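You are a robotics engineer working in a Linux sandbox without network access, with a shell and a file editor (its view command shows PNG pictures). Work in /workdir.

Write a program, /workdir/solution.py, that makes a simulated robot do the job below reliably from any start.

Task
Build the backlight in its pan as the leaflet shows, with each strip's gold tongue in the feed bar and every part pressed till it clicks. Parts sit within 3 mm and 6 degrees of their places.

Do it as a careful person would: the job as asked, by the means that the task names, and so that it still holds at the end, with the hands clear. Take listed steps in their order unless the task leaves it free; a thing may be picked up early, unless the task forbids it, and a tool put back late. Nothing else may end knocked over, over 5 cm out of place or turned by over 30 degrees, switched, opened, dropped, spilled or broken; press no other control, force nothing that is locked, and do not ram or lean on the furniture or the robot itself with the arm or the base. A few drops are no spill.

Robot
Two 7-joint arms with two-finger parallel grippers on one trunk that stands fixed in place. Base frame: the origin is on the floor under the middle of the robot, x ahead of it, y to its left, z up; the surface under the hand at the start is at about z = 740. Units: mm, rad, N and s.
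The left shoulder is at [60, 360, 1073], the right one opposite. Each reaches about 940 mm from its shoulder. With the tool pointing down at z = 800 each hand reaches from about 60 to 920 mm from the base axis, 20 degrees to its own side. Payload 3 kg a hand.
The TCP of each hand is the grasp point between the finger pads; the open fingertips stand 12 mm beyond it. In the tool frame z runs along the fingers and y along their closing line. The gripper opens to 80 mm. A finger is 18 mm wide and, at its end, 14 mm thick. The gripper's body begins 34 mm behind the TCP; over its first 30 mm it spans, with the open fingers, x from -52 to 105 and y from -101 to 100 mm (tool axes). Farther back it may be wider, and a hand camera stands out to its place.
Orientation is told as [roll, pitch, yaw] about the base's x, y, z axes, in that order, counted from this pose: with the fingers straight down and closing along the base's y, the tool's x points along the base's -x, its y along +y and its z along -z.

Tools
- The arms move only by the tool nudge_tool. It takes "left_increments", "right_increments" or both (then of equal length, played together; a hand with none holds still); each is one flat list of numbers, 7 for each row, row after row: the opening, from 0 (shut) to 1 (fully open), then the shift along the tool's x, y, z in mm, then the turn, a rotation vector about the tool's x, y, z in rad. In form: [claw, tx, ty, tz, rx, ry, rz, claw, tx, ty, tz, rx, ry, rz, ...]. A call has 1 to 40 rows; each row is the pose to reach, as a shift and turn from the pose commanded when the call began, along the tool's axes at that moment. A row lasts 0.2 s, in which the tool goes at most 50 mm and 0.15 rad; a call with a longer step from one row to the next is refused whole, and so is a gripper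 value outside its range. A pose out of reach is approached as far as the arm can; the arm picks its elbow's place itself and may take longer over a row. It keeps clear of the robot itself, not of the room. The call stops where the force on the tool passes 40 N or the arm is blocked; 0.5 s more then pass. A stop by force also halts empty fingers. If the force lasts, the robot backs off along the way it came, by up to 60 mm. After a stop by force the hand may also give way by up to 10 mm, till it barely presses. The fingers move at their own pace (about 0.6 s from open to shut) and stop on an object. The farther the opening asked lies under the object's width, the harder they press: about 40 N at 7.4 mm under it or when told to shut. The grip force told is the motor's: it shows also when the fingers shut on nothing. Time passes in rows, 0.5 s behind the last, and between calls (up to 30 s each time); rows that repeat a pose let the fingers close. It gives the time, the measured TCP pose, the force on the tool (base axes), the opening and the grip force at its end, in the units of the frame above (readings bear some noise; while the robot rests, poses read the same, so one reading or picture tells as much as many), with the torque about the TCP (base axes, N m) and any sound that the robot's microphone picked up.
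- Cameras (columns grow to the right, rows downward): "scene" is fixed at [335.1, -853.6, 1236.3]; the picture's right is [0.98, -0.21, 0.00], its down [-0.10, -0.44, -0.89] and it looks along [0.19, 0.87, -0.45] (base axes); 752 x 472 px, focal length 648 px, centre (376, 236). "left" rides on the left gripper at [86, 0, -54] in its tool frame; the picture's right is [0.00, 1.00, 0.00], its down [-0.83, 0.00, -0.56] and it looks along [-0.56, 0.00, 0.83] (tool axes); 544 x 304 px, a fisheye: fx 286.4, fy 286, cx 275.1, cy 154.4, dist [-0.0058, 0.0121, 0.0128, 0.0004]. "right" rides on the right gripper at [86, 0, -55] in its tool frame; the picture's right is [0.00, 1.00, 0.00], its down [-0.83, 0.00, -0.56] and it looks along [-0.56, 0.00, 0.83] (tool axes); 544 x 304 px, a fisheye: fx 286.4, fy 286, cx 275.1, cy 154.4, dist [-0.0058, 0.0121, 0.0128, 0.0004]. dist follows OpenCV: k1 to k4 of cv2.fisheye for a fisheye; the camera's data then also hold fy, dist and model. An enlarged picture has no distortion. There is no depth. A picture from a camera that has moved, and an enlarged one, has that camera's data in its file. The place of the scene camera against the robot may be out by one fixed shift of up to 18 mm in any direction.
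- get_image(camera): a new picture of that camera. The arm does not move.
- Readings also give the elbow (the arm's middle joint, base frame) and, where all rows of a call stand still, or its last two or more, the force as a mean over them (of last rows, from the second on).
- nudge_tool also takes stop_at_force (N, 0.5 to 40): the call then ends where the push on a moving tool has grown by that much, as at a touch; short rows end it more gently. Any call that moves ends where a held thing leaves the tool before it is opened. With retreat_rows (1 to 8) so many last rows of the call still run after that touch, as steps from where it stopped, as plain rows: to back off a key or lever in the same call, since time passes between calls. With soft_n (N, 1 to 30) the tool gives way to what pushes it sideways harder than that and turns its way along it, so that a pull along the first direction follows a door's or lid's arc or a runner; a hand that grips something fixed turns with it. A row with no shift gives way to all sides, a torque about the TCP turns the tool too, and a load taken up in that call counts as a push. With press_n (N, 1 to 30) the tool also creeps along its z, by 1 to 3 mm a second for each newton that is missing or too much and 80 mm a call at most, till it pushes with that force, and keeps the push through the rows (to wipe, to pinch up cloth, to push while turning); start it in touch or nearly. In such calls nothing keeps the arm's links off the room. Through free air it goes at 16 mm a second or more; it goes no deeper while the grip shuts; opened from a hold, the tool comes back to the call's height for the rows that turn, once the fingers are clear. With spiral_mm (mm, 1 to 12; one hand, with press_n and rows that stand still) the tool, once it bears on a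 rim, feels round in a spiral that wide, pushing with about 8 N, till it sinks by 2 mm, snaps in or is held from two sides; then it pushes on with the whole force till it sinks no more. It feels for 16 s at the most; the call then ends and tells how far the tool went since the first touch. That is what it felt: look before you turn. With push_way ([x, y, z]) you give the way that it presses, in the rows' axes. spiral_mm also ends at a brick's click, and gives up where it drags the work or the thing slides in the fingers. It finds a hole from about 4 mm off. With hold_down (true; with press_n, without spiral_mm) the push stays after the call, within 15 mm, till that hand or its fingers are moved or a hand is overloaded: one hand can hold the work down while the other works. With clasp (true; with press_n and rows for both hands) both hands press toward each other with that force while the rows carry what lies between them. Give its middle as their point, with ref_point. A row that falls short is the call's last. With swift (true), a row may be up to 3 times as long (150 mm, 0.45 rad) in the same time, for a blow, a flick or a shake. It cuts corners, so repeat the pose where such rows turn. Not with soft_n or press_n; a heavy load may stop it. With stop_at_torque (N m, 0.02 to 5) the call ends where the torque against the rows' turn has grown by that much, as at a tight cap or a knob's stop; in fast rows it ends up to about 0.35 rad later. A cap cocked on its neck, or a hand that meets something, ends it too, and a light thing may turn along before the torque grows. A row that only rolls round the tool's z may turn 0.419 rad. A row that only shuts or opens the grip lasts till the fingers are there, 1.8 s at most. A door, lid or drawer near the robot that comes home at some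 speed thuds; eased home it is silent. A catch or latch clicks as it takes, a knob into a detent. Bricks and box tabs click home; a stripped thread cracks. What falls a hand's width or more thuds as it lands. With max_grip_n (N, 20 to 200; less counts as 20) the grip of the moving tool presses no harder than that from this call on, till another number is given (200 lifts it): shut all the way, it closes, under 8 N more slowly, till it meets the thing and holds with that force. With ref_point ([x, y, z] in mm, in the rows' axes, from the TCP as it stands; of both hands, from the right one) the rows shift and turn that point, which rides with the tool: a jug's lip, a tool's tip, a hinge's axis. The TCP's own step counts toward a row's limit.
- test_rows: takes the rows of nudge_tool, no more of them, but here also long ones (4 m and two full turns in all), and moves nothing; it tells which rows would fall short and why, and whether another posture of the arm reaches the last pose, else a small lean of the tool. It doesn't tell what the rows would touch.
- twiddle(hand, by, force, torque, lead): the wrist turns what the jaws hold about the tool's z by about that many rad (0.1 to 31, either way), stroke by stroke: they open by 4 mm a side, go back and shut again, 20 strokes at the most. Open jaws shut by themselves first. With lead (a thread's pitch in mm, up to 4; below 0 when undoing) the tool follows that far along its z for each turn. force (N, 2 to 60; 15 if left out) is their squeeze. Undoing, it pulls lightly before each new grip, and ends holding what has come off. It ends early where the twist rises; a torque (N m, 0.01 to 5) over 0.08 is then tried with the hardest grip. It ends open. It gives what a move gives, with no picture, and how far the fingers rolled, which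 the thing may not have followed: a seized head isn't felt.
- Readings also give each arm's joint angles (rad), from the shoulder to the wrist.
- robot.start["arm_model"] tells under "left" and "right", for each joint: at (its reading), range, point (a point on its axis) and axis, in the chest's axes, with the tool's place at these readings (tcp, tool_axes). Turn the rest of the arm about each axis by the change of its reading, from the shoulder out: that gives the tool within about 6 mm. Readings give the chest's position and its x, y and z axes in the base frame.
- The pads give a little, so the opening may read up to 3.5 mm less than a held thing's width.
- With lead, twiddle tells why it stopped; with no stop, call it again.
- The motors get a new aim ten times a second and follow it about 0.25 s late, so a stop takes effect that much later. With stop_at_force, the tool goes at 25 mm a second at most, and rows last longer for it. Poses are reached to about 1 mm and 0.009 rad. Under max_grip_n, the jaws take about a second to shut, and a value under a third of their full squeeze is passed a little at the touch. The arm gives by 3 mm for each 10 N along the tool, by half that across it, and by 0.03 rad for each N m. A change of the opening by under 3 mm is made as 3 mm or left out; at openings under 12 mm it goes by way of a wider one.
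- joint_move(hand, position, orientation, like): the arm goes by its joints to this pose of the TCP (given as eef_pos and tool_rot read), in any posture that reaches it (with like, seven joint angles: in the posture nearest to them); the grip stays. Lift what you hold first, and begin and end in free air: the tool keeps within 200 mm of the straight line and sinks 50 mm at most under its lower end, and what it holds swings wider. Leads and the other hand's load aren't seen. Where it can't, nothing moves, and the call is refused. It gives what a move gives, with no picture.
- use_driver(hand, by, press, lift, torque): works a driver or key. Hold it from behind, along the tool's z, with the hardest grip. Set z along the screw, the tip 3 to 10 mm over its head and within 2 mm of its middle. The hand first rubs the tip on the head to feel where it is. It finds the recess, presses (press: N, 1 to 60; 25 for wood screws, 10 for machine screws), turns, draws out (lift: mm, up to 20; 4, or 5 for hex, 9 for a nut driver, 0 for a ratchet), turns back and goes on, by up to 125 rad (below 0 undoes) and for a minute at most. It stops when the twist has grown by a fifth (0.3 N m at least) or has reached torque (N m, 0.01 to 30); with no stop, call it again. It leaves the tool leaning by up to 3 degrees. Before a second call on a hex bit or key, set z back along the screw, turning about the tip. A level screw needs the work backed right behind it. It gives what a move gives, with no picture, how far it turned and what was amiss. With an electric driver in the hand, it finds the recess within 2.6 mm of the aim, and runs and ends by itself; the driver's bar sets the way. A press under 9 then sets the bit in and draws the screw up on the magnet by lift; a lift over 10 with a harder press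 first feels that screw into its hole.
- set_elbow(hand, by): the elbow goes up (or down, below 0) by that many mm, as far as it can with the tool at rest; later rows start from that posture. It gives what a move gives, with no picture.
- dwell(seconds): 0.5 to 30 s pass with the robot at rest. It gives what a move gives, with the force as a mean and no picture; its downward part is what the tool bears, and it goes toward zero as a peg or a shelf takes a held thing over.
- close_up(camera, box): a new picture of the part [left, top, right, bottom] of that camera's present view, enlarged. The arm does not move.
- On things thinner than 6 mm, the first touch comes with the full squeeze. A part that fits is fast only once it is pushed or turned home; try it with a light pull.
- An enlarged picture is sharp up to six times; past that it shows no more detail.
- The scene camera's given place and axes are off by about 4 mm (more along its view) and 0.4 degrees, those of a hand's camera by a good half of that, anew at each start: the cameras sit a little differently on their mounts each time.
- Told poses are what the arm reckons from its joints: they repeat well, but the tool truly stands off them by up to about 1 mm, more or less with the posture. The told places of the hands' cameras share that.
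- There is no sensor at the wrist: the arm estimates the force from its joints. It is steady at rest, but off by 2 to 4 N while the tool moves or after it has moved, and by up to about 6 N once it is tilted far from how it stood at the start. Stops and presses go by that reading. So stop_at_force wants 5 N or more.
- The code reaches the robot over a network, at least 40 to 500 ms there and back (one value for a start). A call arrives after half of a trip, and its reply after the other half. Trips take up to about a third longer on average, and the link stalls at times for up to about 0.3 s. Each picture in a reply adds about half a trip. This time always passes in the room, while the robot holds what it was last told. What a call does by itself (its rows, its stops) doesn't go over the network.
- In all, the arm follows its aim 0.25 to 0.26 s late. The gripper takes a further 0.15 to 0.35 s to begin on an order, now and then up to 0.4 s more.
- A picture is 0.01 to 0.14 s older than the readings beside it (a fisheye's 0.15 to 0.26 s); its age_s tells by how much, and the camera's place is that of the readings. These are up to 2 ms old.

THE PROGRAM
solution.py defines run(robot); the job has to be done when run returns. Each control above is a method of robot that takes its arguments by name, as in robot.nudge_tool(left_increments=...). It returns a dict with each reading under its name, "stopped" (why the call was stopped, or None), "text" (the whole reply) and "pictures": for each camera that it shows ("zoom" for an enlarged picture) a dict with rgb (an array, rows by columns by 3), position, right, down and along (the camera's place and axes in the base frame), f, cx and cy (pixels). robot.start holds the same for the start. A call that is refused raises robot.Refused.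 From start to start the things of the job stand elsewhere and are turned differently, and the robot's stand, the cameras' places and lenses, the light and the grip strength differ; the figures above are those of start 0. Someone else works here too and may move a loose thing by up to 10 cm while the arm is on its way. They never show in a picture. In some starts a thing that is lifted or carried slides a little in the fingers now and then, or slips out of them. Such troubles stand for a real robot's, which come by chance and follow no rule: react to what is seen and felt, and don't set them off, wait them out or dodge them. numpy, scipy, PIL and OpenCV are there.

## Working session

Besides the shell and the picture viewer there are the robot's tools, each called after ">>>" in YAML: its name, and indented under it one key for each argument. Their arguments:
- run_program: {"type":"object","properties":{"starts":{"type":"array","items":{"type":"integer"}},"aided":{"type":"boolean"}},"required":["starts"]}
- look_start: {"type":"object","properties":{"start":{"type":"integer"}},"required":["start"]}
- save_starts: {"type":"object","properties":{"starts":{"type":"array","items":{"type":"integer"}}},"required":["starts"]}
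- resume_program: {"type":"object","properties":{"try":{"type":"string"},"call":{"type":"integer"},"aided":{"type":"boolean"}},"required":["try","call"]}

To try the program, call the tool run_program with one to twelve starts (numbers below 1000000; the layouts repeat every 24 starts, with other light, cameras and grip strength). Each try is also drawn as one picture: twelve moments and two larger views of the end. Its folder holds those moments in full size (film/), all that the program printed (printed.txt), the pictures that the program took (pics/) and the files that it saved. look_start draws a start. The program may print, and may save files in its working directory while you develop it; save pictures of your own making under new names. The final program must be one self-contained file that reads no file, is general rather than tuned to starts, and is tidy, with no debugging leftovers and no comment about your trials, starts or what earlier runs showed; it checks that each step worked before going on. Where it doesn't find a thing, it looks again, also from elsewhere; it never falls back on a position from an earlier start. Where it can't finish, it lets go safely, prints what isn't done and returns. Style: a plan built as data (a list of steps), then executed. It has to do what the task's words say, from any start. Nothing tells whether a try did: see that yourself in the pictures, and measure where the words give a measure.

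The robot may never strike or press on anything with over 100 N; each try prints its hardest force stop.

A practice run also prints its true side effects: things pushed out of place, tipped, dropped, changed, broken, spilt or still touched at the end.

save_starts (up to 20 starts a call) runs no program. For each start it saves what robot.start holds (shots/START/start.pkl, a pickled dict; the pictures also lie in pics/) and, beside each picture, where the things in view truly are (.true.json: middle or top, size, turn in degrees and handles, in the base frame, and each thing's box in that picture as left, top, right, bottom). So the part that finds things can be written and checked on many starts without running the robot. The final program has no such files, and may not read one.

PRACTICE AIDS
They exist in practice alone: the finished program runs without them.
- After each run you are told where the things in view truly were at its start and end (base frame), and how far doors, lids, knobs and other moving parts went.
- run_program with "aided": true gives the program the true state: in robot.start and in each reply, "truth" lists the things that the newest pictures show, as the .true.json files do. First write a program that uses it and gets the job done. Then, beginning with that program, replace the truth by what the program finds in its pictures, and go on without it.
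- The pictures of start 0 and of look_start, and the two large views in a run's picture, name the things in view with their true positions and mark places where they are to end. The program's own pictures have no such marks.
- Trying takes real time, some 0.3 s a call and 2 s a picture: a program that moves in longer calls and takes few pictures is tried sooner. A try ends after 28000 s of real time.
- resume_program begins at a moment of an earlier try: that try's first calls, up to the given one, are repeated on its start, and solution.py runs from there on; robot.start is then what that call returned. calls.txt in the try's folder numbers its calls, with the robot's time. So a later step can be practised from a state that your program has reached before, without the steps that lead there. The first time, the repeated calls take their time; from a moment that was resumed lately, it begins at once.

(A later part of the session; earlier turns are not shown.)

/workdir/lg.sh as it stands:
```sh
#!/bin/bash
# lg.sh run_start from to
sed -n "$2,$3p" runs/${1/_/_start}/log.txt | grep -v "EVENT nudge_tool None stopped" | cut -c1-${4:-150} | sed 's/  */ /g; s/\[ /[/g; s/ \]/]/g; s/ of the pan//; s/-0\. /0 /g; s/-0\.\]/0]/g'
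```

```bash
cd /workdir && ls && wc -l src/* && ./lg.sh 035_257 1 60 | cut -c1-220 | head -80
```

```text
__pycache__
base.py
build.sh
cal.pkl
cal0.py
cr.py
ctx.sh
dev.py
dims.py
e1.py
e2.py
e3.py
ed.py
ff.py
final.sh
final_031.py
lg.sh
mkres.py
p_survey.py
pics
q.py
rails.sh
runs
sh.py
shots
solution.py
src
src_014
src_016
src_017
src_018
src_022
src_030
src_034
st2.py
st3.py
st4.py
st5.py
st6.py
start0
stats.py
sweep.py
t1.py
t10.py
t11.py
t12.py
t13.py
t14.py
t15.py
t16.py
t17.py
t18.py
t19.py
t2.py
t20.py
t21.py
t22.py
t23.py
t24.py
t25.py
t26.py
t27.py
t3.py
t4.py
t5.py
t6.py
t7.py
t8.py
t9.py
tt.py
vis.py
x_drop.py
x_drop2.py
x_flip.py
x_pins.py
x_probe.py
x_res.py
zs.py
   93 src/a_geom.py
  248 src/b_models.py
  155 src/c_view.py
  253 src/d_find.py
  162 src/e_arm.py
  184 src/f_bench.py
  488 src/g_job.py
    5 src/h_run.py
   39 src/z_dev.py
 1627 total
[v5 c14] parked left [0.34 -0.99 -0.68 2.79 -0.58 1.28 0.1]
[v5 c15] untangled [-0.19 -0.79 -0.21 2.81 -0.16 1.12 -0.27] [0.4 -0.3 0.2 -2. 0. -4.]
[v10 c25] pan [0.2 -0.45 0. 0. 0. -0.47] 0.84
[v10 c25] survey rail(2,-288,0) rail(2,165,6)
[v10 c25] end rail at (0, 152)
[v10 c26] parked right [-0.38 -0.78 -0.03 2.81 -0.02 1.11 -0.38]
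[v10 c37] PRINT end rail at (0, 152): the end rail lay too close to the pan
[v15 c48] parked left [-0.18 -0.79 -0.21 2.81 -0.17 1.12 -0.26]
[v20 c58] pan [0.1 -0.04 0. 0. 0. 0.69] 0.79
[v20 c58] survey rail(2,-288,0) rail(-26,169,0)
[v20 c58] end rail at (0, 152)
[v20 c58] option 2.89 right [-40. 14.] [-38.34 -288.22 14. 0. 0] [-40. 151.5 32. 0. 0]
[v21 c61] pre [-0.58 -0.32 0.04 -0.15 0.65 0.5] 0.94
[v21 c71] at [0.37 -0.25 -0.14 0.15 -2.65 2.68]
[v21 c72] joints right [-0.21 0.47 0.14 2.4 -0.22 0.29 0.12]
[v21 c72] gripped 13.5 [0. -0.26 0.2 0. 0 0]
[v21 c74] joints right [0.5 0.73 0.26 1.76 -0.27 0.68 0.9]
[v22 c75] hold [0.29 0. 0.18 0.17 37.62 1.28] 0.83
[v22 c75] pan [-0.32 0.73 0.9 0. 0. -1.1] 0.98
[v22 c80] down 1.25 [0.51 -0.05 1.23 -0.19 2.27 -4.89] 0
[v22 c86] press 24 -0.57 [-0.06 0.09] 1 [-1. -1.5 1.5]
[v22 c87] end rail at (0, -152)
[v22 c88] parked right [-0.21 -0.79 -0.19 2.82 -0.15 1.11 -0.28]
[v22 c101] PRINT end rail at (0, -152): the end rail lay too close to the pan
[v27 c112] parked left [-0.19 -0.79 -0.21 2.81 -0.17 1.12 -0.26]
[v32 c122] pan [0.42 -0.51 0. 0. 0. -0.2] 0.76
[v32 c122] survey rail(-26,169,0)
[v32 c122] end rail at (0, -152)
[v32 c123] parked right [-0.22 -0.78 -0.18 2.81 -0.14 1.12 -0.28]
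[v32 c129] PRINT end rail at (0, -152): the fingers met something on their way down behind the end rail
[v37 c141] parked left [-0.21 -0.79 -0.19 2.81 -0.15 1.12 -0.27]
[v42 c151] pan [0.01 -0.09 0. 0. 0. -0.32] 0.82
[v42 c151] survey rail(-26,169,0)
[v42 c151] end rail at (0, -152)
[v42 c152] parked right [-0.22 -0.78 -0.18 2.81 -0.14 1.12 -0.28]
[v42 c158] PRINT end rail at (0, -152): the fingers met something on their way down behind the end rail
[v47 c170] parked left [-0.2 -0.79 -0.2 2.81 -0.16 1.12 -0.27]
[v52 c180] pan [0.02 0.01 0. 0. 0. 0.52] 0.84
[v52 c180] survey rail(-26,169,0)
[v52 c180] end rail at (0, -152)
[v52 c181] parked right [-0.22 -0.78 -0.17 2.81 -0.13 1.12 -0.28]
[v52 c187] PRINT end rail at (0, -152): the fingers met something on their way down behind the end rail
[v57 c199] parked left [-0.19 -0.79 -0.2 2.81 -0.16 1.12 -0.27]
[v62 c209] pan [0.04 0.02 0. 0. 0. -0.51] 0.86
[v62 c209] survey rail(-26,169,0)
[v62 c209] end rail at (0, -152)
[v62 c210] parked right [-0.23 -0.78 -0.17 2.81 -0.13 1.12 -0.28]
[v62 c223] PRINT end rail at (0, -152): the end rail lay too close to the pan
[v67 c234] parked left [-0.22 -0.78 -0.18 2.81 -0.13 1.12 -0.29]
[v72 c244] pan [0.06 -0.05 0. 0. 0. -0.8] 0.78
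[v72 c244] survey rail(-26,169,0)
[v72 c244] end rail at (0, -152)
[v72 c245] parked right [-0.23 -0.78 -0.17 2.81 -0.13 1.12 -0.29]
[v72 c251] PRINT end rail at (0, -152): the fingers met something on their way down behind the end rail
[v77 c263] parked left [-0.21 -0.79 -0.19 2.81 -0.15 1.12 -0.28]
[v82 c273] pan [-0.19 -0.18 0. 0. 0. 0.99] 0.84
[v82 c273] survey rail(-26,169,0)
[v82 c273] end rail at (0, -152)
[v82 c274] parked right [-0.23 -0.78 -0.17 2.81 -0.13 1.12 -0.29]
[v82 c280] PRINT end rail at (0, -152): the fingers met something on their way down behind the end rail
```

```bash
cd /workdir && cat src/g_job.py src/h_run.py
```

```text
# ---------------------------------------------------------------- the steps

@dataclass(eq=False)
class Step:
    """One part and its seat in the pan's frame, with the marks that the seat shows when empty and when filled."""
    kind: Kind
    seat: np.ndarray
    empty: list = ()
    filled: list = ()
    aside: tuple = (0, 0, 0)  # how far from the seat the held part has a plain background to be measured against

    def __str__(self):
        return f"{self.kind.name} at ({self.seat[0, 3]:.0f}, {self.seat[1, 3]:.0f}) of the pan"


def strip_step(x):
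    seat = frame((x, -2, 11.5), PI / 2)
    leds = replace(LED_DISCS, solids=[apply(seat, disc) for disc in LED_DISCS.solids])
    return Step(STRIP, seat, rib_shape(x), [leds])


PLAN = [Step(BAR, frame((0, 126, 7.9))),
        *(strip_step(x) for x in RIBS),
        *(Step(PIN, frame(socket - (0, 0, 7.2)), socket_shape([socket])) for socket in SOCKETS),
        *(Step(RAIL, frame((0, 151.5 * side, 18)), aside=(0, 20 * side, 0)) for side in (1, -1))]

MEETING = frame((500, 0, 1020))  # where one hand passes a part to the other

# Shifts that are tried in turn when a part does not drop into its seat.
MISSES = ((0, 0), (0.6, 0), (-0.6, 0), (0, 0), (1.2, 0), (-1.2, 0), (0.3, 1.2), (-0.3, -1.2), (2.4, 0), (-2.4, 0))


@dataclass(eq=False)
class Carry:
    """A part on its way: the hand's pose in the part's frame, and the pose that the part is to get."""
    arm: Arm
    part: Part
    grip: np.ndarray
    goal: np.ndarray

    @property
    def pick(self):
        return self.part.pose @ self.grip

    @property
    def put(self):
        return self.goal @ self.grip

    @property
    def load(self):
        """The box round the part in the hand's frame."""
        bulk = apply(inv(self.grip), self.part.kind.bulk)
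        return np.c_[bulk.min(0), bulk.max(0)]


def by_knob(kind, grip):
    return bool(kind.knobs) and abs(grip[0, 1]) > 0.7


def span(kind, grip):
    """How wide a part is between the fingers."""
    return kind.width + 1 if by_knob(kind, grip) else np.ptp(apply(inv(grip), kind.bulk)[:, 1])


def grips_of(part):
    """The poses, in the part's frame, in which a hand can take it, with a cost for the less firm ones."""
    if part.fallen:
        return fallen_pin_grips(part)
    pad, side = frame((0, 0, -8)), frame((0, 0, 0.8), roll=-part.cant) @ frame((0, 0, -0.8))
    across = [(side @ raised(grip @ pad @ frame(pitch=lean) @ inv(pad), 4 * abs(lean)),
               norm(grip[:2, 3]) / 20 + (grip - part.kind.grips[0])[2, 3] / 1.5)
              for grip in part.kind.grips for lean in (0, -0.3)]
    return across + [(grip, 5 + abs(grip[:2, 3]) @ (0.05, 0.5)) for grip in part.kind.knobs if not part.overturned]


def fallen_pin_grips(part):
    """Grips with the fingertips just above the ground: leaning ones along the pin, upright ones from all sides."""
    middle = part.pose @ PIN_MIDDLE
    heading = np.arctan2(middle[1, 2], middle[0, 2])
    room = middle[2, 3] - part.bulk[:, 2].min() - 1
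    ways = [(yaw, lean, 4.5 * np.sin(2 * lean)) for yaw in (0, PI) for lean in (-0.4, -0.25, 0.4, 0.75, 0.85)]
    ways += [*itertools.product(ROUND, [0], (0, 4.5, -4.5)), *itertools.product((0, PI), [0], (8.5, -8.5))]
    found = []
    for yaw, lean, x in ways:
        z = (room - (9 - abs(x)) * abs(np.sin(lean))) / np.cos(lean) - FINGERTIP
        found.append((inv(part.pose) @ frame(middle[:3, 3], heading + yaw, lean) @ frame((-x, 0, -z)),
                      4 * abs(np.sin(yaw)) + 4 * abs(np.sin(2 * yaw)) + (x / 5.5) ** 4))
    return found


def seats_for(kind, seat, grip):
    """The poses in which a part fits a seat, if it is held firmly enough to be set in."""
    if kind is PIN:
        return [seat @ frame(yaw=-angles(grip)[0])]
    return [seat @ frame(yaw=turn) for turn in kind.turns if abs(grip[0, 3]) < 85 and not by_knob(kind, grip)]


def holder_seats(holders, grip):
    """Poses of a pin with its stem in a holder; the tilted ones spare the hand some lean and right themselves."""
    yaw, lean, roll = angles(grip)
    tilts = [tilt for tilt in (0.1, 0.25, 0.4) if -0.7 < lean - np.sign(lean) * tilt < 0.8 and abs(roll) < 0.05]
    return [holder @ frame((0, 0, 2.2 - STEM + 5.4 * tilt), turn, -np.sign(lean) * tilt)
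            @ frame((0, 0, -2.2), -yaw) for holder in holders for turn in ROUND[::2] for tilt in tilts]


def lying_poses(spots, grip):
    """Poses of a pin laid on spots with the hand square to them, since the fingers square the pin up."""
    rests = [frame((0, 0, height), pitch=tilt) @ inv(PIN_MIDDLE) for tilt, height in PIN_RESTS]
    skews = [wrap(4 * angles(rest @ grip)[0]) / 4 for rest in rests]
    return [spot @ frame(yaw=-skew) @ rest for spot in spots for rest, skew in zip(rests, skews)]


class Job(Bench):
    def __init__(self, robot, plan):
        super().__init__(robot, plan)
        self.carry = None
        self.tried = []

    def choose(self, parts, goals_for, limit=np.inf):
        """The easiest way to take one of the parts and bring it to one of the poses `goals_for(grip)`."""
        def effort(pose):
            failures = sum(norm((pose - other)[:3, 3]) < 10 and norm(turn_of(inv(pose) @ other)) < 0.2
                           for other in self.tried)
            return 6 * failures + abs(angles(pose)) @ (0.2, 3, 8) + np.array([arm.strain(pose) for arm in self.arms])

        if any(arm.wound_up for arm in self.arms):
            self.use(None)
        options = []
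        for part in parts:
            obstacles = self.obstacles(but=part)
            for grip, cost in grips_of(part):
                pick, width = part.pose @ grip, span(part.kind, grip)
                cost += effort(pick) + self.crowding(pick, width + PLAY, obstacles, 0 if part.fallen else PLAY)
                for goal in goals_for(grip) if min(cost) < limit else ():
                    put = raised(goal @ grip, max(part.kind.let_go_between[0], 1.5))
                    costs = cost + effort(put) + self.crowding(put, width, obstacles)
                    tilt = np.arccos(min(goal[2, 2], 1))
                    costs += 8 * tilt + 4 * tilt ** 2 + norm((pick - put)[:3, 3]) / 500
                    options += [(total + 0.3 * (arm is not self.active), Carry(arm, part, grip, goal))
                                for total, arm in zip(costs, self.arms) if total < limit]
        options.sort(key=lambda option: option[0])
        for _ in range(30):
            if not options:
                break
            cost, carry = options.pop(0)
            self.use(carry.arm)
            LOG("  option", cost, carry.arm.side, carry.grip[[0, 2], 3], *[np.r_[(inv(self.pan) @ p)[:3, 3], angles(p)[:2]] for p in (carry.pick, carry.put)])
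            there = [raised(carry.pick, 50), carry.pick]
            if carry.arm.reaches(there + [raised(carry.put, 50), carry.put]):
                return carry
            if not carry.arm.reaches(there):
                options = [(cost, other) for cost, other in options
                           if other.arm is not carry.arm or other.grip is not carry.grip]
        return None

    def inspect_pin(self, pin):
        """Looks at a pin from near and strikes it off if there is none; after the last, less likely places follow."""
        place = (pin.pose @ PIN_MIDDLE)[:3, 3]
        poses = [eye(place + (-12, 0, 135), lean=0.3), eye(place + (-105, 0, 115))]
        arm, stem_up = self.handiest(poses[0]), pin.pose[2, 2] < -0.5
        pin.pose, pin.inspected = read_pin(self.pan, place, [self.near_view(arm, pose, place) for pose in poses]), True
        others = [part for part in self.parts(PIN) if part.inspected and part is not pin]
        if pin.pose is None or not apart([pin], others + [part for part in self.seated if part.kind is PIN]):
            self.loose.remove(pin)
            if self.maybe_pins and not self.parts(PIN):
                self.loose.append(self.maybe_pins.pop(0))
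        elif stem_up and not pin.fallen:  # on its tip, a pin has much the same outline as on its stem
            pin.pose = pin.pose @ PIN_MIDDLE @ frame(pitch=PI) @ inv(PIN_MIDDLE)

    def check_place(self, carry):
        """Sees from just above whether a part is still there and where exactly, unless something hides it."""
        part, kind = carry.part, carry.part.kind
        middle = (part.pose @ PIN_MIDDLE)[:3, 3] if kind is PIN else None
        if kind is PIN:
            sight = facing(middle, apply(carry.arm.pose, CAMERA_AT))
            if clearance(sight, [((-15, 4), (-5, 5), (10, 100))], self.obstacles(but=part)) < 0:
                return
        spread = (1.5, 1.5, 0.6, 0, 0, 0) if kind is PIN else (3, 3, 1, 0.003, 0.005, 0.015)
        pose, share = fit((kind.back if part.overturned else kind).shape, part.pose, [carry.arm.look(middle)], spread,
                          (5, 3, 2, 1, 0.6), frame(part.pose[:3, 3]))
        LOG("  pre", six(inv(part.pose) @ pose), share)
        if share < 0.5:
            self.loose.remove(part)
            raise Trouble(f"the {kind.name} is no longer where it was seen")
        part.pose = pose

    def pick_up(self, carry):
        """Feels down round a part with the fingers a little wider than it, grips it and lifts it."""
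        arm, part, kind = carry.arm, carry.part, carry.part.kind
        self.hover(arm, carry.pick, 28, opening=span(kind, carry.grip) + PLAY)
        self.check_place(carry)
        self.maybe_pins = []
        self.tried.append(carry.pick)
        height = arm.lower(carry.pick)
        LOG("  at", six(inv(carry.pick) @ arm.pose))
        if height > 2.5:
            raise Trouble(f"the fingers met something on their way down to the {kind.name}")
        if arm.touches:
            arm.move(raised(arm.aim, 0.7))
        carry.grip = inv(part.pose) @ arm.pose @ frame((0, (inv(arm.pose) @ carry.pick)[1, 3], 0))
        self.carry = carry
        arm.set_fingers(0, gently=part.fallen)
        LOG("  joints", arm.side, arm.joints)
        LOG("  gripped", arm.width, six(inv(carry.pick) @ arm.pose))
        if not part.cant:
            self.check_hold()
        elif not (part.overturned or by_knob(kind, carry.grip)):  # the fingers square it up
            part.pose, carry.grip = part.pose @ frame(roll=-part.cant), frame(roll=part.cant) @ carry.grip
        arm.move(raised(arm.aim, 25), stride=5, stop_at_force=15)

    def check_hold(self):
        carry = self.carry
        if not carry.part.kind.width - 4 < carry.arm.width < span(carry.part.kind, carry.grip) + 2:
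            raise Trouble(f"the {carry.part.kind.name} is not rightly in the fingers")

    def measure_hold(self):
        """Sees how the part sits in the fingers, slid or not; gives the view with the part masked out."""
        self.check_hold()
        carry, arm, kind = self.carry, self.carry.arm, self.carry.part.kind
        pads, pose = arm.pose @ frame((0, 0, -8)), arm.pose @ inv(carry.grip)
        view = arm.look(pose[:3, 3] if kind is PIN else None, 28)
        if kind is PIN:
            shape = [replace(patch, cue=unlike) for patch in kind.shape]
            fits = (fit(shape, pose @ frame((0, 0, z)), [view], (0, 0, 1.5, 0, 0, 0), (3, 2, 1)) for z in (0, -3, -6))
        else:
            slides = [frame((x, 0, z), pitch=pitch) for x in (0, 5, -5) for pitch in (0, 0.08, -0.08, 0.2, -0.2)
                      for z in (0, -3, -6)]
            fits = (fit(kind.shape, pads @ slide @ inv(pads) @ pose, [view], (2, 0.3, 2, 0.005, 0.04, 0.015),
                        about=pads) for slide in slides)
        found, share = best_fit(fits, 0.8 if kind is STRIP else 0.65)
        LOG("  hold", six(inv(arm.pose) @ found @ carry.grip), share)
        if share < (0.25 if kind is PIN else 0.35):
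            raise Trouble(f"the {kind.name} is not rightly in the fingers")
        carry.grip = inv(found) @ arm.pose
        view.hide(found, kind.solids)
        return view

    def bring(self, aside=(0, 0, 0)):
        self.use(self.carry.arm)
        self.tried.append(self.carry.put)
        self.hover(self.carry.arm, shifted(self.carry.put, aside), 15, load=[self.carry.load])

    def set_down(self, measure_seat, aside=(0, 0, 0)):
        """Brings the part over its seat, lines it up by sight and lowers it till it is in."""
        carry, arm, kind = self.carry, self.carry.arm, self.carry.part.kind
        lowest, highest = kind.let_go_between
        self.bring(aside)
        over, least = arm.aim, np.inf
        LOG("  joints", arm.side, arm.joints)
        for miss in MISSES:
            seat = measure_seat(self.measure_hold())
            height = arm.lower(seat @ carry.grip @ frame((*miss, 0)), lowest, force=7 if kind is RAIL else 10)
            LOG("  down", height, six(inv(seat @ carry.grip) @ arm.pose), self.clicks())
            if height < highest:
                carry.goal = seat
                return
            arm.move(raised(arm.aim, (over - arm.aim)[2, 3]), over, stride=8, rest=2)
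            least = min(least, height)
        if kind is RAIL and least > 6:  # the wall never entered a slot
            self.roll_rail(PI)
            raise Trouble("the end rail lay upside down")
        raise Trouble(f"the {kind.name} does not go into its seat")

    def lay_down(self):
        """Brings the part to its goal, lowers it till it bears, and lets go."""
        self.bring()
        self.carry.arm.lower(self.carry.put, -0.5)
        self.let_go()

    def let_go(self):
        arm, part = self.carry.arm, self.carry.part
        part.pose, self.carry = self.carry.goal, None
        arm.set_fingers(max(part.kind.width, arm.width + 1) + 3)
        arm.move(raised(arm.aim, 24), stride=8)

    def put_back(self):
        """Returns what a hand still holds to where it came from or, if that has failed, lowers it where it is."""
        carry = self.carry
        if carry is not None and carry.arm.width > 1:
            failed_before, carry.goal = carry.goal is carry.part.pose, carry.part.pose
            if failed_before:
                carry.arm.feel_down((carry.arm.pose - self.pan)[2, 3], 7, stride=9)
            if failed_before or norm((carry.arm.pose - carry.pick)[:3, 3]) < 5:
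                self.let_go()
            else:
                self.lay_down()
        self.carry = None

    def clicks(self):
        return sum(arm.clicks for arm in self.arms)

    def press_home(self, part, yaw, clicks):
        """Presses on a part with the shut fingertips, harder each time, till more than `clicks` have been heard."""
        over = frame(apply(part.pose, part.kind.press_at) + (0, 0, 8 + FINGERTIP), yaw)
        arm = self.handiest(over)
        self.travel(arm, raised(over, 12), opening=0)
        for force in (24, 30, 35):
            arm.settle(over, 0.7)
            start = arm.aim
            arm.feel_down(8 + 0.7 * force, force, 0.85)
            height = arm.pose[2, 3] - over[2, 3] + 8
            LOG("  press", force, height, six(inv(over) @ arm.pose)[:2], self.clicks() - clicks, _last[0][arm.side + '_ft_force'])
            arm.move(start, stride=10)
            if abs(height) > 3.5:
                raise Trouble(f"the {part.kind.name} does not lie in its seat")
            if self.clicks() > clicks:
                return
        raise Trouble(f"the {part.kind.name} did not click home")

    def open_spots(self, pin):
        """Poses on the mat, one for each heading, in which a lying pin has room for an upright and a leaning hand."""
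        def awkwardness(spot):
            hands = [spot @ frame((2, 0, 16), pitch=lean) for lean in (0, 0.8)]
            gap = norm(obstacles - spot[:3, 3], axis=1).min()
            return (max(self.crowding(hand, 40, obstacles) for hand in hands) + max(30 - gap, 0) / 3
                    + min(max(map(arm.strain, hands)) for arm in self.arms) + norm((spot - pin.pose)[:3, 3]) / 150)

        obstacles = self.obstacles(but=pin)
        best = [min((self.pan @ frame((x, y, 0), heading) for x in (-160, -145, -130) for y in range(-280, 281, 15)),
                    key=awkwardness) for heading in ROUND[::3]]
        LOG("  spots", *[np.r_[(inv(self.pan) @ s)[:2, 3], awkwardness(s)] for s in best])
        return sorted(best, key=awkwardness)[:3]

    def stand_up(self, pins, limit):
        """Brings a fallen pin upright into a holder or, if that costs more than `limit`, lays it out in the open."""
        def seat_seen(view):
            holder = min(empty, key=lambda pose: norm((pose - carry.goal)[:3, 3]))
            seen, share = fit(HOLDER_SHAPE, holder, [view], (1, 1.5, 1, 0, 0, 0))
            LOG("  holder", six(inv(holder) @ seen)[:3], share, np.arccos(carry.goal[2, 2]))
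            if share < 0.3:
                raise Trouble("no holder is to be seen under the pin")
            return seen @ inv(holder) @ carry.goal

        empty = [pose for pose in (self.pan @ frame(top) for top in HOLDERS)
                 if all(norm((part.bulk - pose[:3, 3])[:, :2], axis=1).min() > 12 for part in self.loose)]
        carry = self.choose(pins, functools.partial(holder_seats, empty), limit)
        if carry is not None:
            self.pick_up(carry)
            self.set_down(seat_seen)
            self.let_go()
        else:
            carries = (self.choose([pin], functools.partial(lying_poses, self.open_spots(pin))) for pin in pins)
            carry = next(filter(None, carries), None)
            if carry is None:
                raise Trouble("no hand gets at the fallen pin")
            self.pick_up(carry)
            self.lay_down()
        carry.part.inspected = False

    def standing_pins(self):
        """The pins that stand, each seen from near. A fallen one is stood up if it lies in the pan or is the last."""
        for limit in (20, 25, TOUCH, TOUCH, TOUCH, TOUCH):
            while unseen := [pin for pin in self.parts(PIN) if not pin.inspected]:
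                self.inspect_pin(min(unseen, key=lambda pin: norm((pin.pose - self.active.pose)[:3, 3])))
            due = list(filter(self.over_pan, self.parts(PIN))) or self.parts(PIN)
            standing = [pin for pin in due if not pin.fallen]
            if standing or not due:
                return standing
            self.stand_up(due, limit)
        raise Trouble("the fallen pin does not stay upright")

    def hand_over(self, turn):
        """Holds out a part whose top is turned away from the hand by `turn`; the other hand takes it from its top."""
        given, kind = self.carry, self.carry.part.kind
        giver, taker = sorted(self.arms, key=lambda arm: arm is not given.arm)
        heading = frame(yaw=PI * (given.grip[0, 0] < 0))
        on_edge = MEETING @ frame(roll=giver.sign * turn / 2) @ heading
        held_at = (heading @ given.grip)[0, 3]
        grip = heading @ frame((held_at - np.copysign(48 if turn == PI else 85, held_at), 0, kind.grips[0][2, 3]))
        self.travel(giver, on_edge @ given.grip, load=[given.load])
        taker.move(on_edge @ raised(grip, 150), on_edge @ raised(grip, 50), rest=2, opening=kind.width + 20)
        taker.move(giver.pose @ inv(given.grip) @ grip, stride=5, rest=2, stop_at_force=15)
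        taker.set_fingers(0)
        LOG("  taken", taker.width, giver.width, six(inv(giver.pose @ inv(given.grip) @ grip) @ taker.pose), giver.joints, taker.joints, _last[0]['left_ft_force'])
        if not kind.width - 4 < taker.width < kind.width + 2:
            taker.set_fingers(kind.width + 20)
            raise Trouble(f"the {kind.name} was not handed over")
        self.carry = replace(given, arm=taker, grip=grip)
        giver.set_fingers(kind.width + 10)
        giver.move(giver.aim @ frame((0, 0, 120)))

    def lay_out(self):
        """Lays the held part where it is easily taken: a bar or strip across the pan, a rail on the strips' rests."""
        carry = self.carry
        spot = self.pan @ frame({BAR: (0, 38, 11.3), STRIP: (0, 38, 26),
                                 RAIL: (7, 196 * carry.arm.sign, 12)}[carry.part.kind])
        turn = angles(spot @ carry.grip)[0] - carry.arm.easy_yaw(spot)
        carry.goal = spot @ frame(yaw=PI * (np.cos(turn) < 0))
        carry.part.pose = carry.goal.copy()
        self.lay_down()

    def roll_rail(self, turn):
        """Gives the held rail a quarter or half turn about its length and lays it out."""
        carry, axis = self.carry, frame(RAIL_BODY.mean(0))
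        roll = -carry.arm.sign * np.sign(carry.grip[0, 0]) * turn
        carry.grip = axis @ frame(roll=roll) @ inv(axis) @ carry.grip
        carry.part.pose = carry.part.pose @ axis @ frame(roll=-roll) @ inv(axis)
        self.hand_over(turn)
        self.lay_out()

    def shove_out(self, rail):
        """Pushes a rail along its length, if it lies so close beside the pan that no finger fits between."""
        x, y, _ = apply(inv(self.pan) @ rail.pose, RAIL_BODY).T
        if 150 < abs(y).min() < 171 and abs(y).max() < 195 and x.min() > -125:
            start = self.pan @ frame((x.max() + 14, 171 * np.sign(y[0]), 14 + FINGERTIP))
            arm = self.handiest(start)
            self.hover(arm, start, 20, opening=0)
            if arm.lower(start) > 2.5:
                raise Trouble("the fingers met something on their way down behind the end rail")
            arm.move(arm.aim @ frame((-145 - x.min(), 0, 0)), stride=5, stop_at_force=10)
            arm.move(raised(arm.aim @ frame((3, 0, 0)), 30), stride=10)
            raise Trouble("the end rail lay too close to the pan")

    def lay_flat(self, parts):
        """Lays out one of the long parts that are canted, overturned or hemmed in."""
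        if parts[0].kind is RAIL:
            self.shove_out(parts[0])
        carry = self.choose(parts, lambda grip: [MEETING @ inv(grip)])
        if carry is None:
            raise Trouble(f"no hand gets at the {parts[0].kind.name}")
        self.pick_up(carry)
        if carry.part.overturned:
            self.hand_over(PI)
        self.lay_out()
        return carry.part

    def next_parts(self, kind):
        """The parts to choose from: what lies in the pan or on top of others has to go first."""
        if kind is PIN:
            return self.standing_pins()
        ranks = {part: part.bulk[:, 2].mean() + 12 * self.over_pan(part) for part in self.parts(kind)}
        return [part for part, rank in ranks.items() if rank > max(ranks.values()) - 4]

    def prepare(self, step):
        """How a part gets to the seat of a step; where none lies ready for that, one is first made ready."""
        parts, seats = self.next_parts(step.kind), functools.partial(seats_for, step.kind, self.pan @ step.seat)
        if not parts:
            raise Trouble(f"no {step.kind.name} is to be seen")
        if step.kind is PIN:
            carry = self.choose(parts, seats)
        else:
            carry = (self.choose([part for part in parts if not part.cant], seats, TOUCH)
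                     or self.choose([self.lay_flat(parts)], seats))
        if carry is None:
            raise Trouble(f"no hand gets the {step.kind.name} to its seat")
        return carry

    def install(self, step):
        def seat_seen(view):
            pan = self.refit_pan([view], (1.5, 1.5, 0.4, 0, 0, 0.004), (2.5, 1.5, 1, 0.6), frame(view.hand_pose[:3, 3]))
            return (self.pan if pan is None else pan) @ seat

        carry = self.prepare(step)
        self.pick_up(carry)
        if step.kind is RAIL and carry.arm.width < RAIL.width - 1.2:
            self.roll_rail(PI / 2)
            raise Trouble("the end rail lay on its side")
        clicks, seat = self.clicks(), inv(self.pan) @ carry.goal
        self.set_down(seat_seen, step.aside)
        self.let_go()
        self.press_home(carry.part, angles(carry.put)[0], clicks)
        self.loose.remove(carry.part)
        self.done.append(step)
        self.tried = []

    def achieve(self, step):
        """Tries a step till it is done; after a mishap the hand is emptied and the bench looked over anew."""
        for attempt in range(ATTEMPTS):
            try:
                self.put_back()
                self.get_bearings()
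                if attempt or not self.loose:
                    self.survey(max(attempt - 1, 0))
                self.install(step)
                return True
            except self.mishaps as mishap:
                print(f"{step}: {mishap}")
        return False

    def retire(self):
        """Lets go and takes the hands clear."""
        for action in (self.put_back, self.put_back, *[functools.partial(self.use, None)] * 2):
            try:
                action()
            except self.mishaps as mishap:
                print(mishap)


def run(robot):
    job = Job(robot, PLAN)
    undone = list(itertools.dropwhile(job.achieve, PLAN))
    job.retire()
    print("Not done: " + "; ".join(map(str, undone)) if undone else "Every part has clicked home.")
```

```bash
cd /workdir && cat src/e_arm.py src/f_bench.py src/z_dev.py
```

```text
# ---------------------------------------------------------------- one arm

UPPER_ARM, FOREARM, WRIST_BESIDE, WRIST_BEHIND = 327, 393, 88, 207
FOLDED = 235  # how near to the shoulder the wrist may come


class Trouble(Exception):
    """Something went wrong that another attempt may mend."""


class Arm:
    """Moves one hand and takes its pictures. `pose` is where it is, `aim` where it is told to be."""

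    def __init__(self, robot, side):
        self.robot, self.side, self.sign = robot, side, 1 if side == "left" else -1
        self.shoulder = np.add(robot.start["chest position"], robot.start["arm_model"][side]["point"][0])
        self.parking, self.parked_joints = frame((340, 480 * self.sign, 1050)), None
        self.clicks = 0
        self.read(robot.start)
        self.aim, self.opening = self.pose, 80
        self.lens = robot.start["pictures"][side]
        camera = np.eye(4)
        camera[:3] = np.column_stack([self.lens[key] for key in ("right", "down", "along", "position")])
        self.mount, self.gain = inv(self.pose) @ camera, np.ones(3)

    def read(self, reply):
        self.pose = frame(reply[self.side + "_eef_pos"], *reply[self.side + "_tool_rot"][::-1])
        self.width = reply[self.side + "_gripper_width"]
        self.touches = bool(reply.get("stopped"))
        self.fell_short = "out of reach" in reply.get("text", "")
        self.joints = np.array(reply[self.side + "_joint angles"])
        self.wound_up = abs(self.joints[:5:2]).max() > 2.2
        self.clicks += any(sound in str(reply.get("heard")) for sound in ("snap", "click"))

    def easy_yaw(self, pose):
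        """The yaw that has the wrist in the middle of its range."""
        x, y, _ = pose[:3, 3] - self.shoulder
        return np.arctan2(y, x) - self.sign * PI / 4

    def posture(self, pose):
        """The distance from the shoulder to the wrist and the wrist's bend, with the elbow on top."""
        x, y, z = (self.shoulder - pose[:3, 3]) @ pose[:3, :3]
        out, up = np.hypot(x, y) - WRIST_BESIDE, z - WRIST_BEHIND
        stretch = np.hypot(out, up)
        corner = np.arccos(np.clip((FOREARM ** 2 + stretch ** 2 - UPPER_ARM ** 2) / (2 * FOREARM * stretch), -1, 1))
        return stretch, 1.36 - corner - np.arctan2(up, out)

    def strain(self, pose):
        """A cost that grows as the arm nears full stretch, full fold, the other arm or the end of its wrist's range."""
        (stretch, bend), wrist = self.posture(pose), apply(pose, (0, 0, WRIST_BEHIND))
        across = norm((wrist - self.shoulder * (1, -1, 1))[:2])
        roll = abs(wrap(angles(pose)[0] - self.easy_yaw(pose)))
        excess = [(stretch - 612) / 45, (FOLDED + 15 - stretch) / 22, (-0.35 - bend) / 0.07, (290 - across) / 45,
                  (-self.sign * wrist[1] - 50) / 130, (roll - 2.2) / 0.25]
        return (np.maximum(excess, 0) ** 2).sum()

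    def route(self, start, goal):
        """Poses from one to another, on a line that bends away from the shoulder where the arm would fold up."""
        def unfolded(pose):
            away = (pose[:3, 3] - self.shoulder) * (1, 1, 0)
            return pose if self.posture(pose)[0] > FOLDED else unfolded(shifted(pose, 4 * away / norm(away)))

        return [*map(unfolded, self.way([goal], 40, 0.12, start)[:-1]), goal]

    def way(self, goals, stride=45, turn=0.13, start=None):
        """Poses along straight lines through the goals; the wrist turns within its range."""
        def coordinates(pose):
            yaw, pitch, roll = angles(pose)
            return np.r_[pose[:3, 3], self.easy_yaw(pose) + wrap(yaw - self.easy_yaw(pose)), pitch, roll]

        poses = []
        ends = [coordinates(pose) for pose in (self.aim if start is None else start, *goals)]
        for a, b in zip(ends, ends[1:]):
            count = int(max(norm((b - a)[:3]) / stride, norm((b - a)[3:]) / turn)) + 1
            poses += [frame(c[:3], *c[3:]) for c in np.linspace(a, b, count + 1)[1:]]
        return poses

    def rows(self, poses):
        """The rows for a series of poses; their turns run on past half a turn."""
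        numbers, last = [], np.zeros(3)
        for pose in poses:
            change = inv(self.aim) @ pose
            turn = turn_of(change)
            last = min(turn, turn * (1 - 2 * PI / max(norm(turn), 1e-9)), key=lambda way: norm(way - last))
            numbers += [self.opening / 80, *(change[:3, 3] * (-1, 1, -1)), *(last * (-1, 1, -1))]
        return {self.side + "_increments": [float(number) for number in numbers]}

    def reaches(self, goals):
        return "every row is in reach" in self.robot.test_rows(**self.rows(self.way(goals, 400, 1.0)))["text"]

    def move(self, *goals, stride=45, rest=0, opening=None, **guard):
        self.opening = self.opening if opening is None else opening
        poses, detours = self.way(goals, stride) + [goals[-1]] * rest, 0
        while poses:
            call, poses = poses[:22], poses[22:]
            reply = self.robot.nudge_tool(**self.rows(call), **guard)
            self.read(reply)
            off = inv(call[-1]) @ self.pose
            astray = reply["stopped"] or norm(off[:3, 3]) > 6 or norm(turn_of(off)) > 0.05
            self.aim = self.pose if astray or self.fell_short else call[-1]
            if reply["stopped"]:
                raise Trouble(f"the {self.side} arm was {reply['stopped']}")
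            if astray and poses:
                detours += 1
                if detours > 2:
                    raise Trouble(f"the {self.side} arm does not get to its goal")
                poses = self.way(poses, stride)

    def untangle(self):
        """Gives the parked arm the posture that it had when it was first parked."""
        LOG("  parked", self.side, self.joints)
        if self.parked_joints is None:
            self.parked_joints = self.joints
        elif abs(self.joints - self.parked_joints).max() > 0.7:
            self.read(self.robot.joint_move(hand=self.side, position=self.parking[:3, 3].tolist(),
                                            orientation=[0.0, 0.0, 0.0], like=self.parked_joints.tolist()))
            self.aim = self.parking
            LOG("  untangled", self.joints, six(inv(self.parking) @ self.pose))

    def set_fingers(self, opening, gently=False):
        self.move(self.aim, rest=3, opening=opening, max_grip_n=20 if gently else 200)

    def settle(self, goal, tolerance=0.35):
        """Corrects the aim till the hand really stands at the goal."""
        for _ in range(4):
            error = inv(self.pose) @ goal
            if norm(error[:3, 3] * (1, 1, 0.5)) < tolerance and norm(turn_of(error) * (0.3, 0.5, 1)) < tolerance / 70:
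                return
            self.move(self.aim @ error, stride=5, rest=2, stop_at_force=12)
        if norm((self.pose - goal)[:3, 3]) > 2.5:
            raise Trouble(f"the {self.side} arm does not get to its goal")

    def feel_down(self, depth, force, stride=2.0):
        """Goes down by `depth`, or till the push has grown by `force`."""
        reply = self.robot.nudge_tool(**self.rows(self.way([raised(self.aim, -depth)], stride)), stop_at_force=force)
        self.read(reply)
        self.aim = raised(self.aim, (self.pose - self.aim)[2, 3] if self.touches or self.fell_short else -depth)

    def lower(self, goal, least=0.0, force=7):
        """Lines up over a goal and feels down till `least` above it; gives the height at which the hand stops."""
        for stop in (12, least) if (self.pose - goal)[2, 3] > 19 else (least,):
            height = (self.pose - goal)[2, 3]
            self.settle(raised(goal, height))
            self.feel_down(height - stop, force)
            if self.touches:
                break
        return (self.pose - goal)[2, 3]

    def look(self, at=None, radius=25):
        """A wide view, or one of what lies within `radius` of a point."""
        height, width = self.lens["rgb"].shape[:2]
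        centre, half = np.array([self.lens["cx"], height / 2]), 185
        if at is not None:
            ray = apply(inv(self.pose @ self.mount), at)
            bearing = ray[:2] / norm(ray[:2]) * np.arctan2(norm(ray[:2]), ray[2])
            centre = np.clip((self.lens["cx"], self.lens["cy"]) + self.lens["f"] * bearing, 0, (width, height))
            half = self.lens["f"] * np.arctan(radius / norm(ray))
        frame_box = np.clip([centre - half, centre + half], 0, (width, height)).round().astype(int).ravel().tolist()
        picture = self.robot.close_up(camera=self.side, box=frame_box)["pictures"]["zoom"]
        return View(picture, self.pose, self.mount, self.width, self.gain)


# ---------------------------------------------------------------- the workbench

# Places in the pan's frame and leans from which each camera looks its half of the mat over.
LOOKOUTS = ((-185, 220, 200, 0.3), (-185, 50, 200, 0.3), (-170, 140, 290, 0.3),
            (-80, 80, 300, 0.2), (-80, 240, 300, 0.2))
LOOKOUT_OFFSETS = (0, 20, -20)
TOUCH = 30  # the cost of a pose in which the hand would touch something
PLAY = 6.5  # how much wider than a part the fingers are opened to take it
ATTEMPTS = 8


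def eye(camera_place, yaw=0.0, lean=0.0):
    """The pose of a hand whose camera is at the given place."""
    return frame(camera_place, yaw, lean) @ frame(-CAMERA_AT)


def clearance(pose, boxes, points, scale=1):
    """By how much boxes in a hand's frame could grow before they hold one of the points; negative if they do."""
    local = apply(inv(pose), points).T.copy()
    return min((np.maximum(sides[:, :1] - local, local - sides[:, 1:]) * scale).max(0).min(initial=99)
               for sides in np.array(boxes))


class Bench:
    """What is known of the things on the bench, and how the arms get about among them."""

    def __init__(self, robot, plan):
        self.arms = [Arm(robot, "right"), Arm(robot, "left")]
        self.mishaps = (Trouble, robot.Refused)
        self.plan, self.done, self.uncalibrated = plan, [], list(self.arms)
        self.active = self.pan = None
        self.loose, self.maybe_pins, self.clutter = [], [], np.zeros((0, 3))

    @property
    def seated(self):
        return [Part(step.kind, self.pan @ step.seat) for step in self.done]

    def missing(self, kind):
        return sum(step.kind is kind and step not in self.done for step in self.plan)

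    def parts(self, kind):
        return [part for part in self.loose if part.kind is kind]

    def over_pan(self, part):
        return in_pan(apply(inv(self.pan), part.bulk)).any()

    def obstacles(self, but=None):
        return np.vstack([apply(self.pan, FIXTURE_TOPS), self.clutter,
                          *(part.bulk for part in self.loose + self.seated if part is not but)])

    def crowding(self, pose, opening, obstacles, stroke=0):
        """A cost that grows as the fingers or the body of a hand come near to anything, and leaps at a touch."""
        boxes = gripper_boxes(opening, stroke)
        distances = norm(obstacles - pose[:3, 3], axis=1)
        corners = apply(inv(self.pan) @ pose, np.vstack([box(*sides) for sides in boxes]))
        heights = corners[:, 2] - ground(corners)
        fingers = clearance(pose, boxes[:4], obstacles[distances < 70], np.array([[1], [1], [5]]))
        body = min(clearance(pose, boxes[4:], obstacles[distances < 220]), heights[32:].min())
        return ((max(5 - fingers, 0) / 2) ** 2 + (max(16 - body, 0) / 5) ** 2 + max(-heights[:32].min(), 0)
                + TOUCH * (fingers < 0 or body < 5))

    def travel(self, arm, goal, opening=None, load=()):
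        """Goes up, across and down, as low as is safe for the hand and for the boxes of its load."""
        obstacles = self.obstacles()
        obstacles = obstacles[obstacles[:, 2] > self.pan[2, 3] + 20]
        boxes = [*gripper_boxes(80), *load]
        for height in self.pan[2, 3] + np.arange(55, 220, 8):
            up, over = (raised(pose, max(height - pose[2, 3], 0)) for pose in (arm.aim, goal))
            route = arm.route(up, over)
            if all(clearance(pose, boxes, obstacles) > 14 for pose in route):
                break
        if (opening or 0) > arm.opening and up[2, 3] > arm.aim[2, 3] + 10:
            arm.move(up)
        arm.move(up, *route, over, goal, rest=2, opening=opening)

    def hover(self, arm, goal, least, opening=None, load=()):
        """Goes over a goal, at least `least` above it and so that the fingers and their load are in free air."""
        obstacles = self.obstacles()
        boxes, scale = [*gripper_boxes(opening or arm.width)[:4], *load], np.array([[0.6], [0.6], [1]])
        height = next((h for h in range(least, 50, 2) if clearance(raised(goal, h), boxes, obstacles, scale) > 5), 50)
        self.travel(arm, raised(goal, height), opening, load)

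    def handiest(self, pose):
        """Takes the arm for which a pose is easiest into use."""
        self.use(min(self.arms, key=lambda arm: arm.strain(pose) + 0.7 * (arm is not self.active)))
        return self.active

    def use(self, arm):
        """Parks every arm but this one."""
        for other in self.arms:
            if other is not arm and norm((other.pose - other.parking)[:3, 3]) > 40:
                self.travel(other, other.parking)
                other.untangle()
        self.active = arm

    def near_view(self, arm, pose, place):
        """A view of a place from a pose of the hand, or from as far above it as the things round about demand."""
        obstacles = self.obstacles()
        while clearance(pose, gripper_boxes(60), obstacles) < 12:
            pose = raised(pose, 6)
        self.travel(arm, pose, opening=60)
        view = arm.look(place, 35)
        for part in self.seated:
            view.hide(part.pose, part.kind.solids)
        return view

    def view_from(self, arm, place, yaw=0.0, lean=0.0):
        self.use(arm)
        self.travel(arm, self.pan @ eye(place, yaw, lean), opening=80)
        return arm.look()

    def locate_pan(self):
        for arm in self.arms:
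            arm.move(shifted(arm.aim, (min(400 - arm.aim[0, 3], 0), 0, 20)), arm.parking)
            arm.untangle()
        for arm, y in itertools.product(self.arms, (-40, 150, -200)):
            arm.move(frame((470, y, 1070), pitch=0.1), rest=2)
            view = arm.look()
            view.rgb *= finger_gain(view)
            self.pan = find_pan(view)
            if self.pan is not None:
                self.active = arm
                return
            arm.move(arm.parking)
        raise Trouble("the pan is not to be seen")

    def calibrate(self, arm):
        """Finds how the camera sits on the hand, its colour balance, and the pan's exact pose."""
        side = arm.sign
        views = [self.view_from(arm, *where) for where in (
            ((0, 130 * side, 170), -side * PI / 2), ((-60, 0, 210), 0, 0.3),
            ((-70, -110 * side, 170), side), ((-120, 0, 170),))]
        found = calibration(views, arm.mount, self.pan)
        if found is None:
            raise Trouble("the pan's sockets are not to be seen")
        arm.mount, self.pan = found
        colours, seen = views[1].chart(level(self.pan, (-90, 90), (-145, 145), 5, 4))
        arm.gain = arm.gain * 160 / np.median(colours[seen], 0)

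    def get_bearings(self):
        if self.pan is None:
            self.locate_pan()
        while self.uncalibrated:
            self.calibrate(self.uncalibrated[0])
            self.uncalibrated.pop(0)

    def refit_pan(self, views, spread, reaches, about=None):
        """The pan's pose, if the views show it by its rim and the marks of its seats; keeps track of its place."""
        marks = [patch for step in self.plan for patch in (step.filled if step in self.done else step.empty)]
        pan, share = fit(RIM_SHAPE + marks, self.pan, views, spread, reaches, about)
        LOG("  pan", six(inv(self.pan if about is None else about) @ pan @ inv(self.pan) @ (self.pan if about is None else about)), share)
        if share < 0.3:
            return None
        self.pan = raised(pan, (self.pan - pan)[2, 3])
        return pan

    def survey(self, turn):
        """Lists what is loose on the mat; while a part is missing, looks again from elsewhere."""
        for offset in np.roll(LOOKOUT_OFFSETS, -turn):
            self.look_over(offset)
            if len(self.loose) == len(self.plan) - len(self.done):
                break

    def look_over(self, offset):
        views = []
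        for arm in sorted(self.arms, key=lambda arm: arm is not self.active):
            views += [self.view_from(arm, (x + offset, y * arm.sign + offset, z), 0, lean)
                      for x, y, z, lean in LOOKOUTS]
        if self.refit_pan(views, (4, 4, 0, 0, 0, 0.02), (8, 5, 3, 2, 1)) is None:
            self.locate_pan()
            raise Trouble("the pan is no longer where it was seen")
        self.clutter = find_clutter(self.pan, views)
        found = []
        for kind in (RAIL, STRIP, BAR):
            for view, part in itertools.product(views, self.seated):
                if (part.kind is RAIL) == (kind is RAIL):  # black and pale parts are not taken for each other
                    view.hide(part.pose, part.kind.solids)
            known = [part.pose for part in self.parts(kind)]
            found += find_long_parts(kind, self.missing(kind), self.pan, views, known, self.seated)
        left_in_pan = [Part(PIN, pin.pose) for pin in self.parts(PIN) if pin.inspected and self.over_pan(pin)]
        pins, count = apart(left_in_pan + find_pins(self.pan, views), found + self.seated), self.missing(PIN)
        self.loose, self.maybe_pins = found + pins[:count], pins[count:count + 8]
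        LOG("survey", *[p.kind.name[-4:] + "(%.0f,%.0f,%.0f)" % tuple(apply(inv(self.pan), p.pose[:3, 3])) for p in self.loose])


# ---- development only
import pickle, time
np.set_printoptions(precision=2, suppress=True, linewidth=200)
_log = open('log.txt', 'w')
def LOG(*a): _print(f'[v{_n[0]} c{_c[0]}]', *[np.round(x, 2) if isinstance(x, (float, np.floating, np.ndarray, list)) else x for x in a], file=_log, flush=True)
def DEBUG(*a): pass
def six(E): return np.r_[E[:3, 3], turn_of(E) * 1e3]
_look = Arm.look; _n = [0]
def look(self, *a, **k):
    v = _look(self, *a, **k); _n[0] += 1
    pickle.dump(dict(png=cv2.imencode('.png', np.rint(v.rgb / self.gain).astype(np.uint8))[1], f=v.f, cx=v.centre[0] + .5, cy=v.centre[1] + .5, hand=v.hand_pose, mount=self.mount, opening=v.opening, gain=self.gain, side=self.side, pan=B[0].pan), open(f'v{_n[0]:03d}.pkl', 'wb'))
    return v
Arm.look = look
B = []
_init = Bench.__init__
def init(self, *a): _init(self, *a); B.append(self)
Bench.__init__ = init
_print = print
def print(*a): _print(*a); LOG('PRINT', *a)
_c = [0]; _last = [None]
class Counting:
    def __init__(s, r): s._r = r; s.start = r.start; s.Refused = r.Refused
    def __getattr__(s, k):
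        def call(**kw):
            _c[0] += 1
            r = getattr(s._r, k)(**kw)
            _last[0] = r
            if r.get('heard') and k != 'nudge_tool': LOG('HEARD in', k, r['heard'])
            if r.get('heard') and r['heard'] != 'snap' or r.get('stopped') and 'stop_at_force' not in kw: LOG('EVENT', k, r.get('heard'), r.get('stopped'))
            if k == 'test_rows' and 'every row' not in r['text']: LOG('   ', r['text'][:200])
            return r
        return call
_run = run
def run(robot):
    t = time.time(); _run(Counting(robot)); _print('seated', len(B[0].seated), 'real', round(time.time() - t), 'cpu', round(time.process_time()))
_install = Job.install
def install(self, step): LOG(str(step)); _install(self, step)
Job.install = install
```

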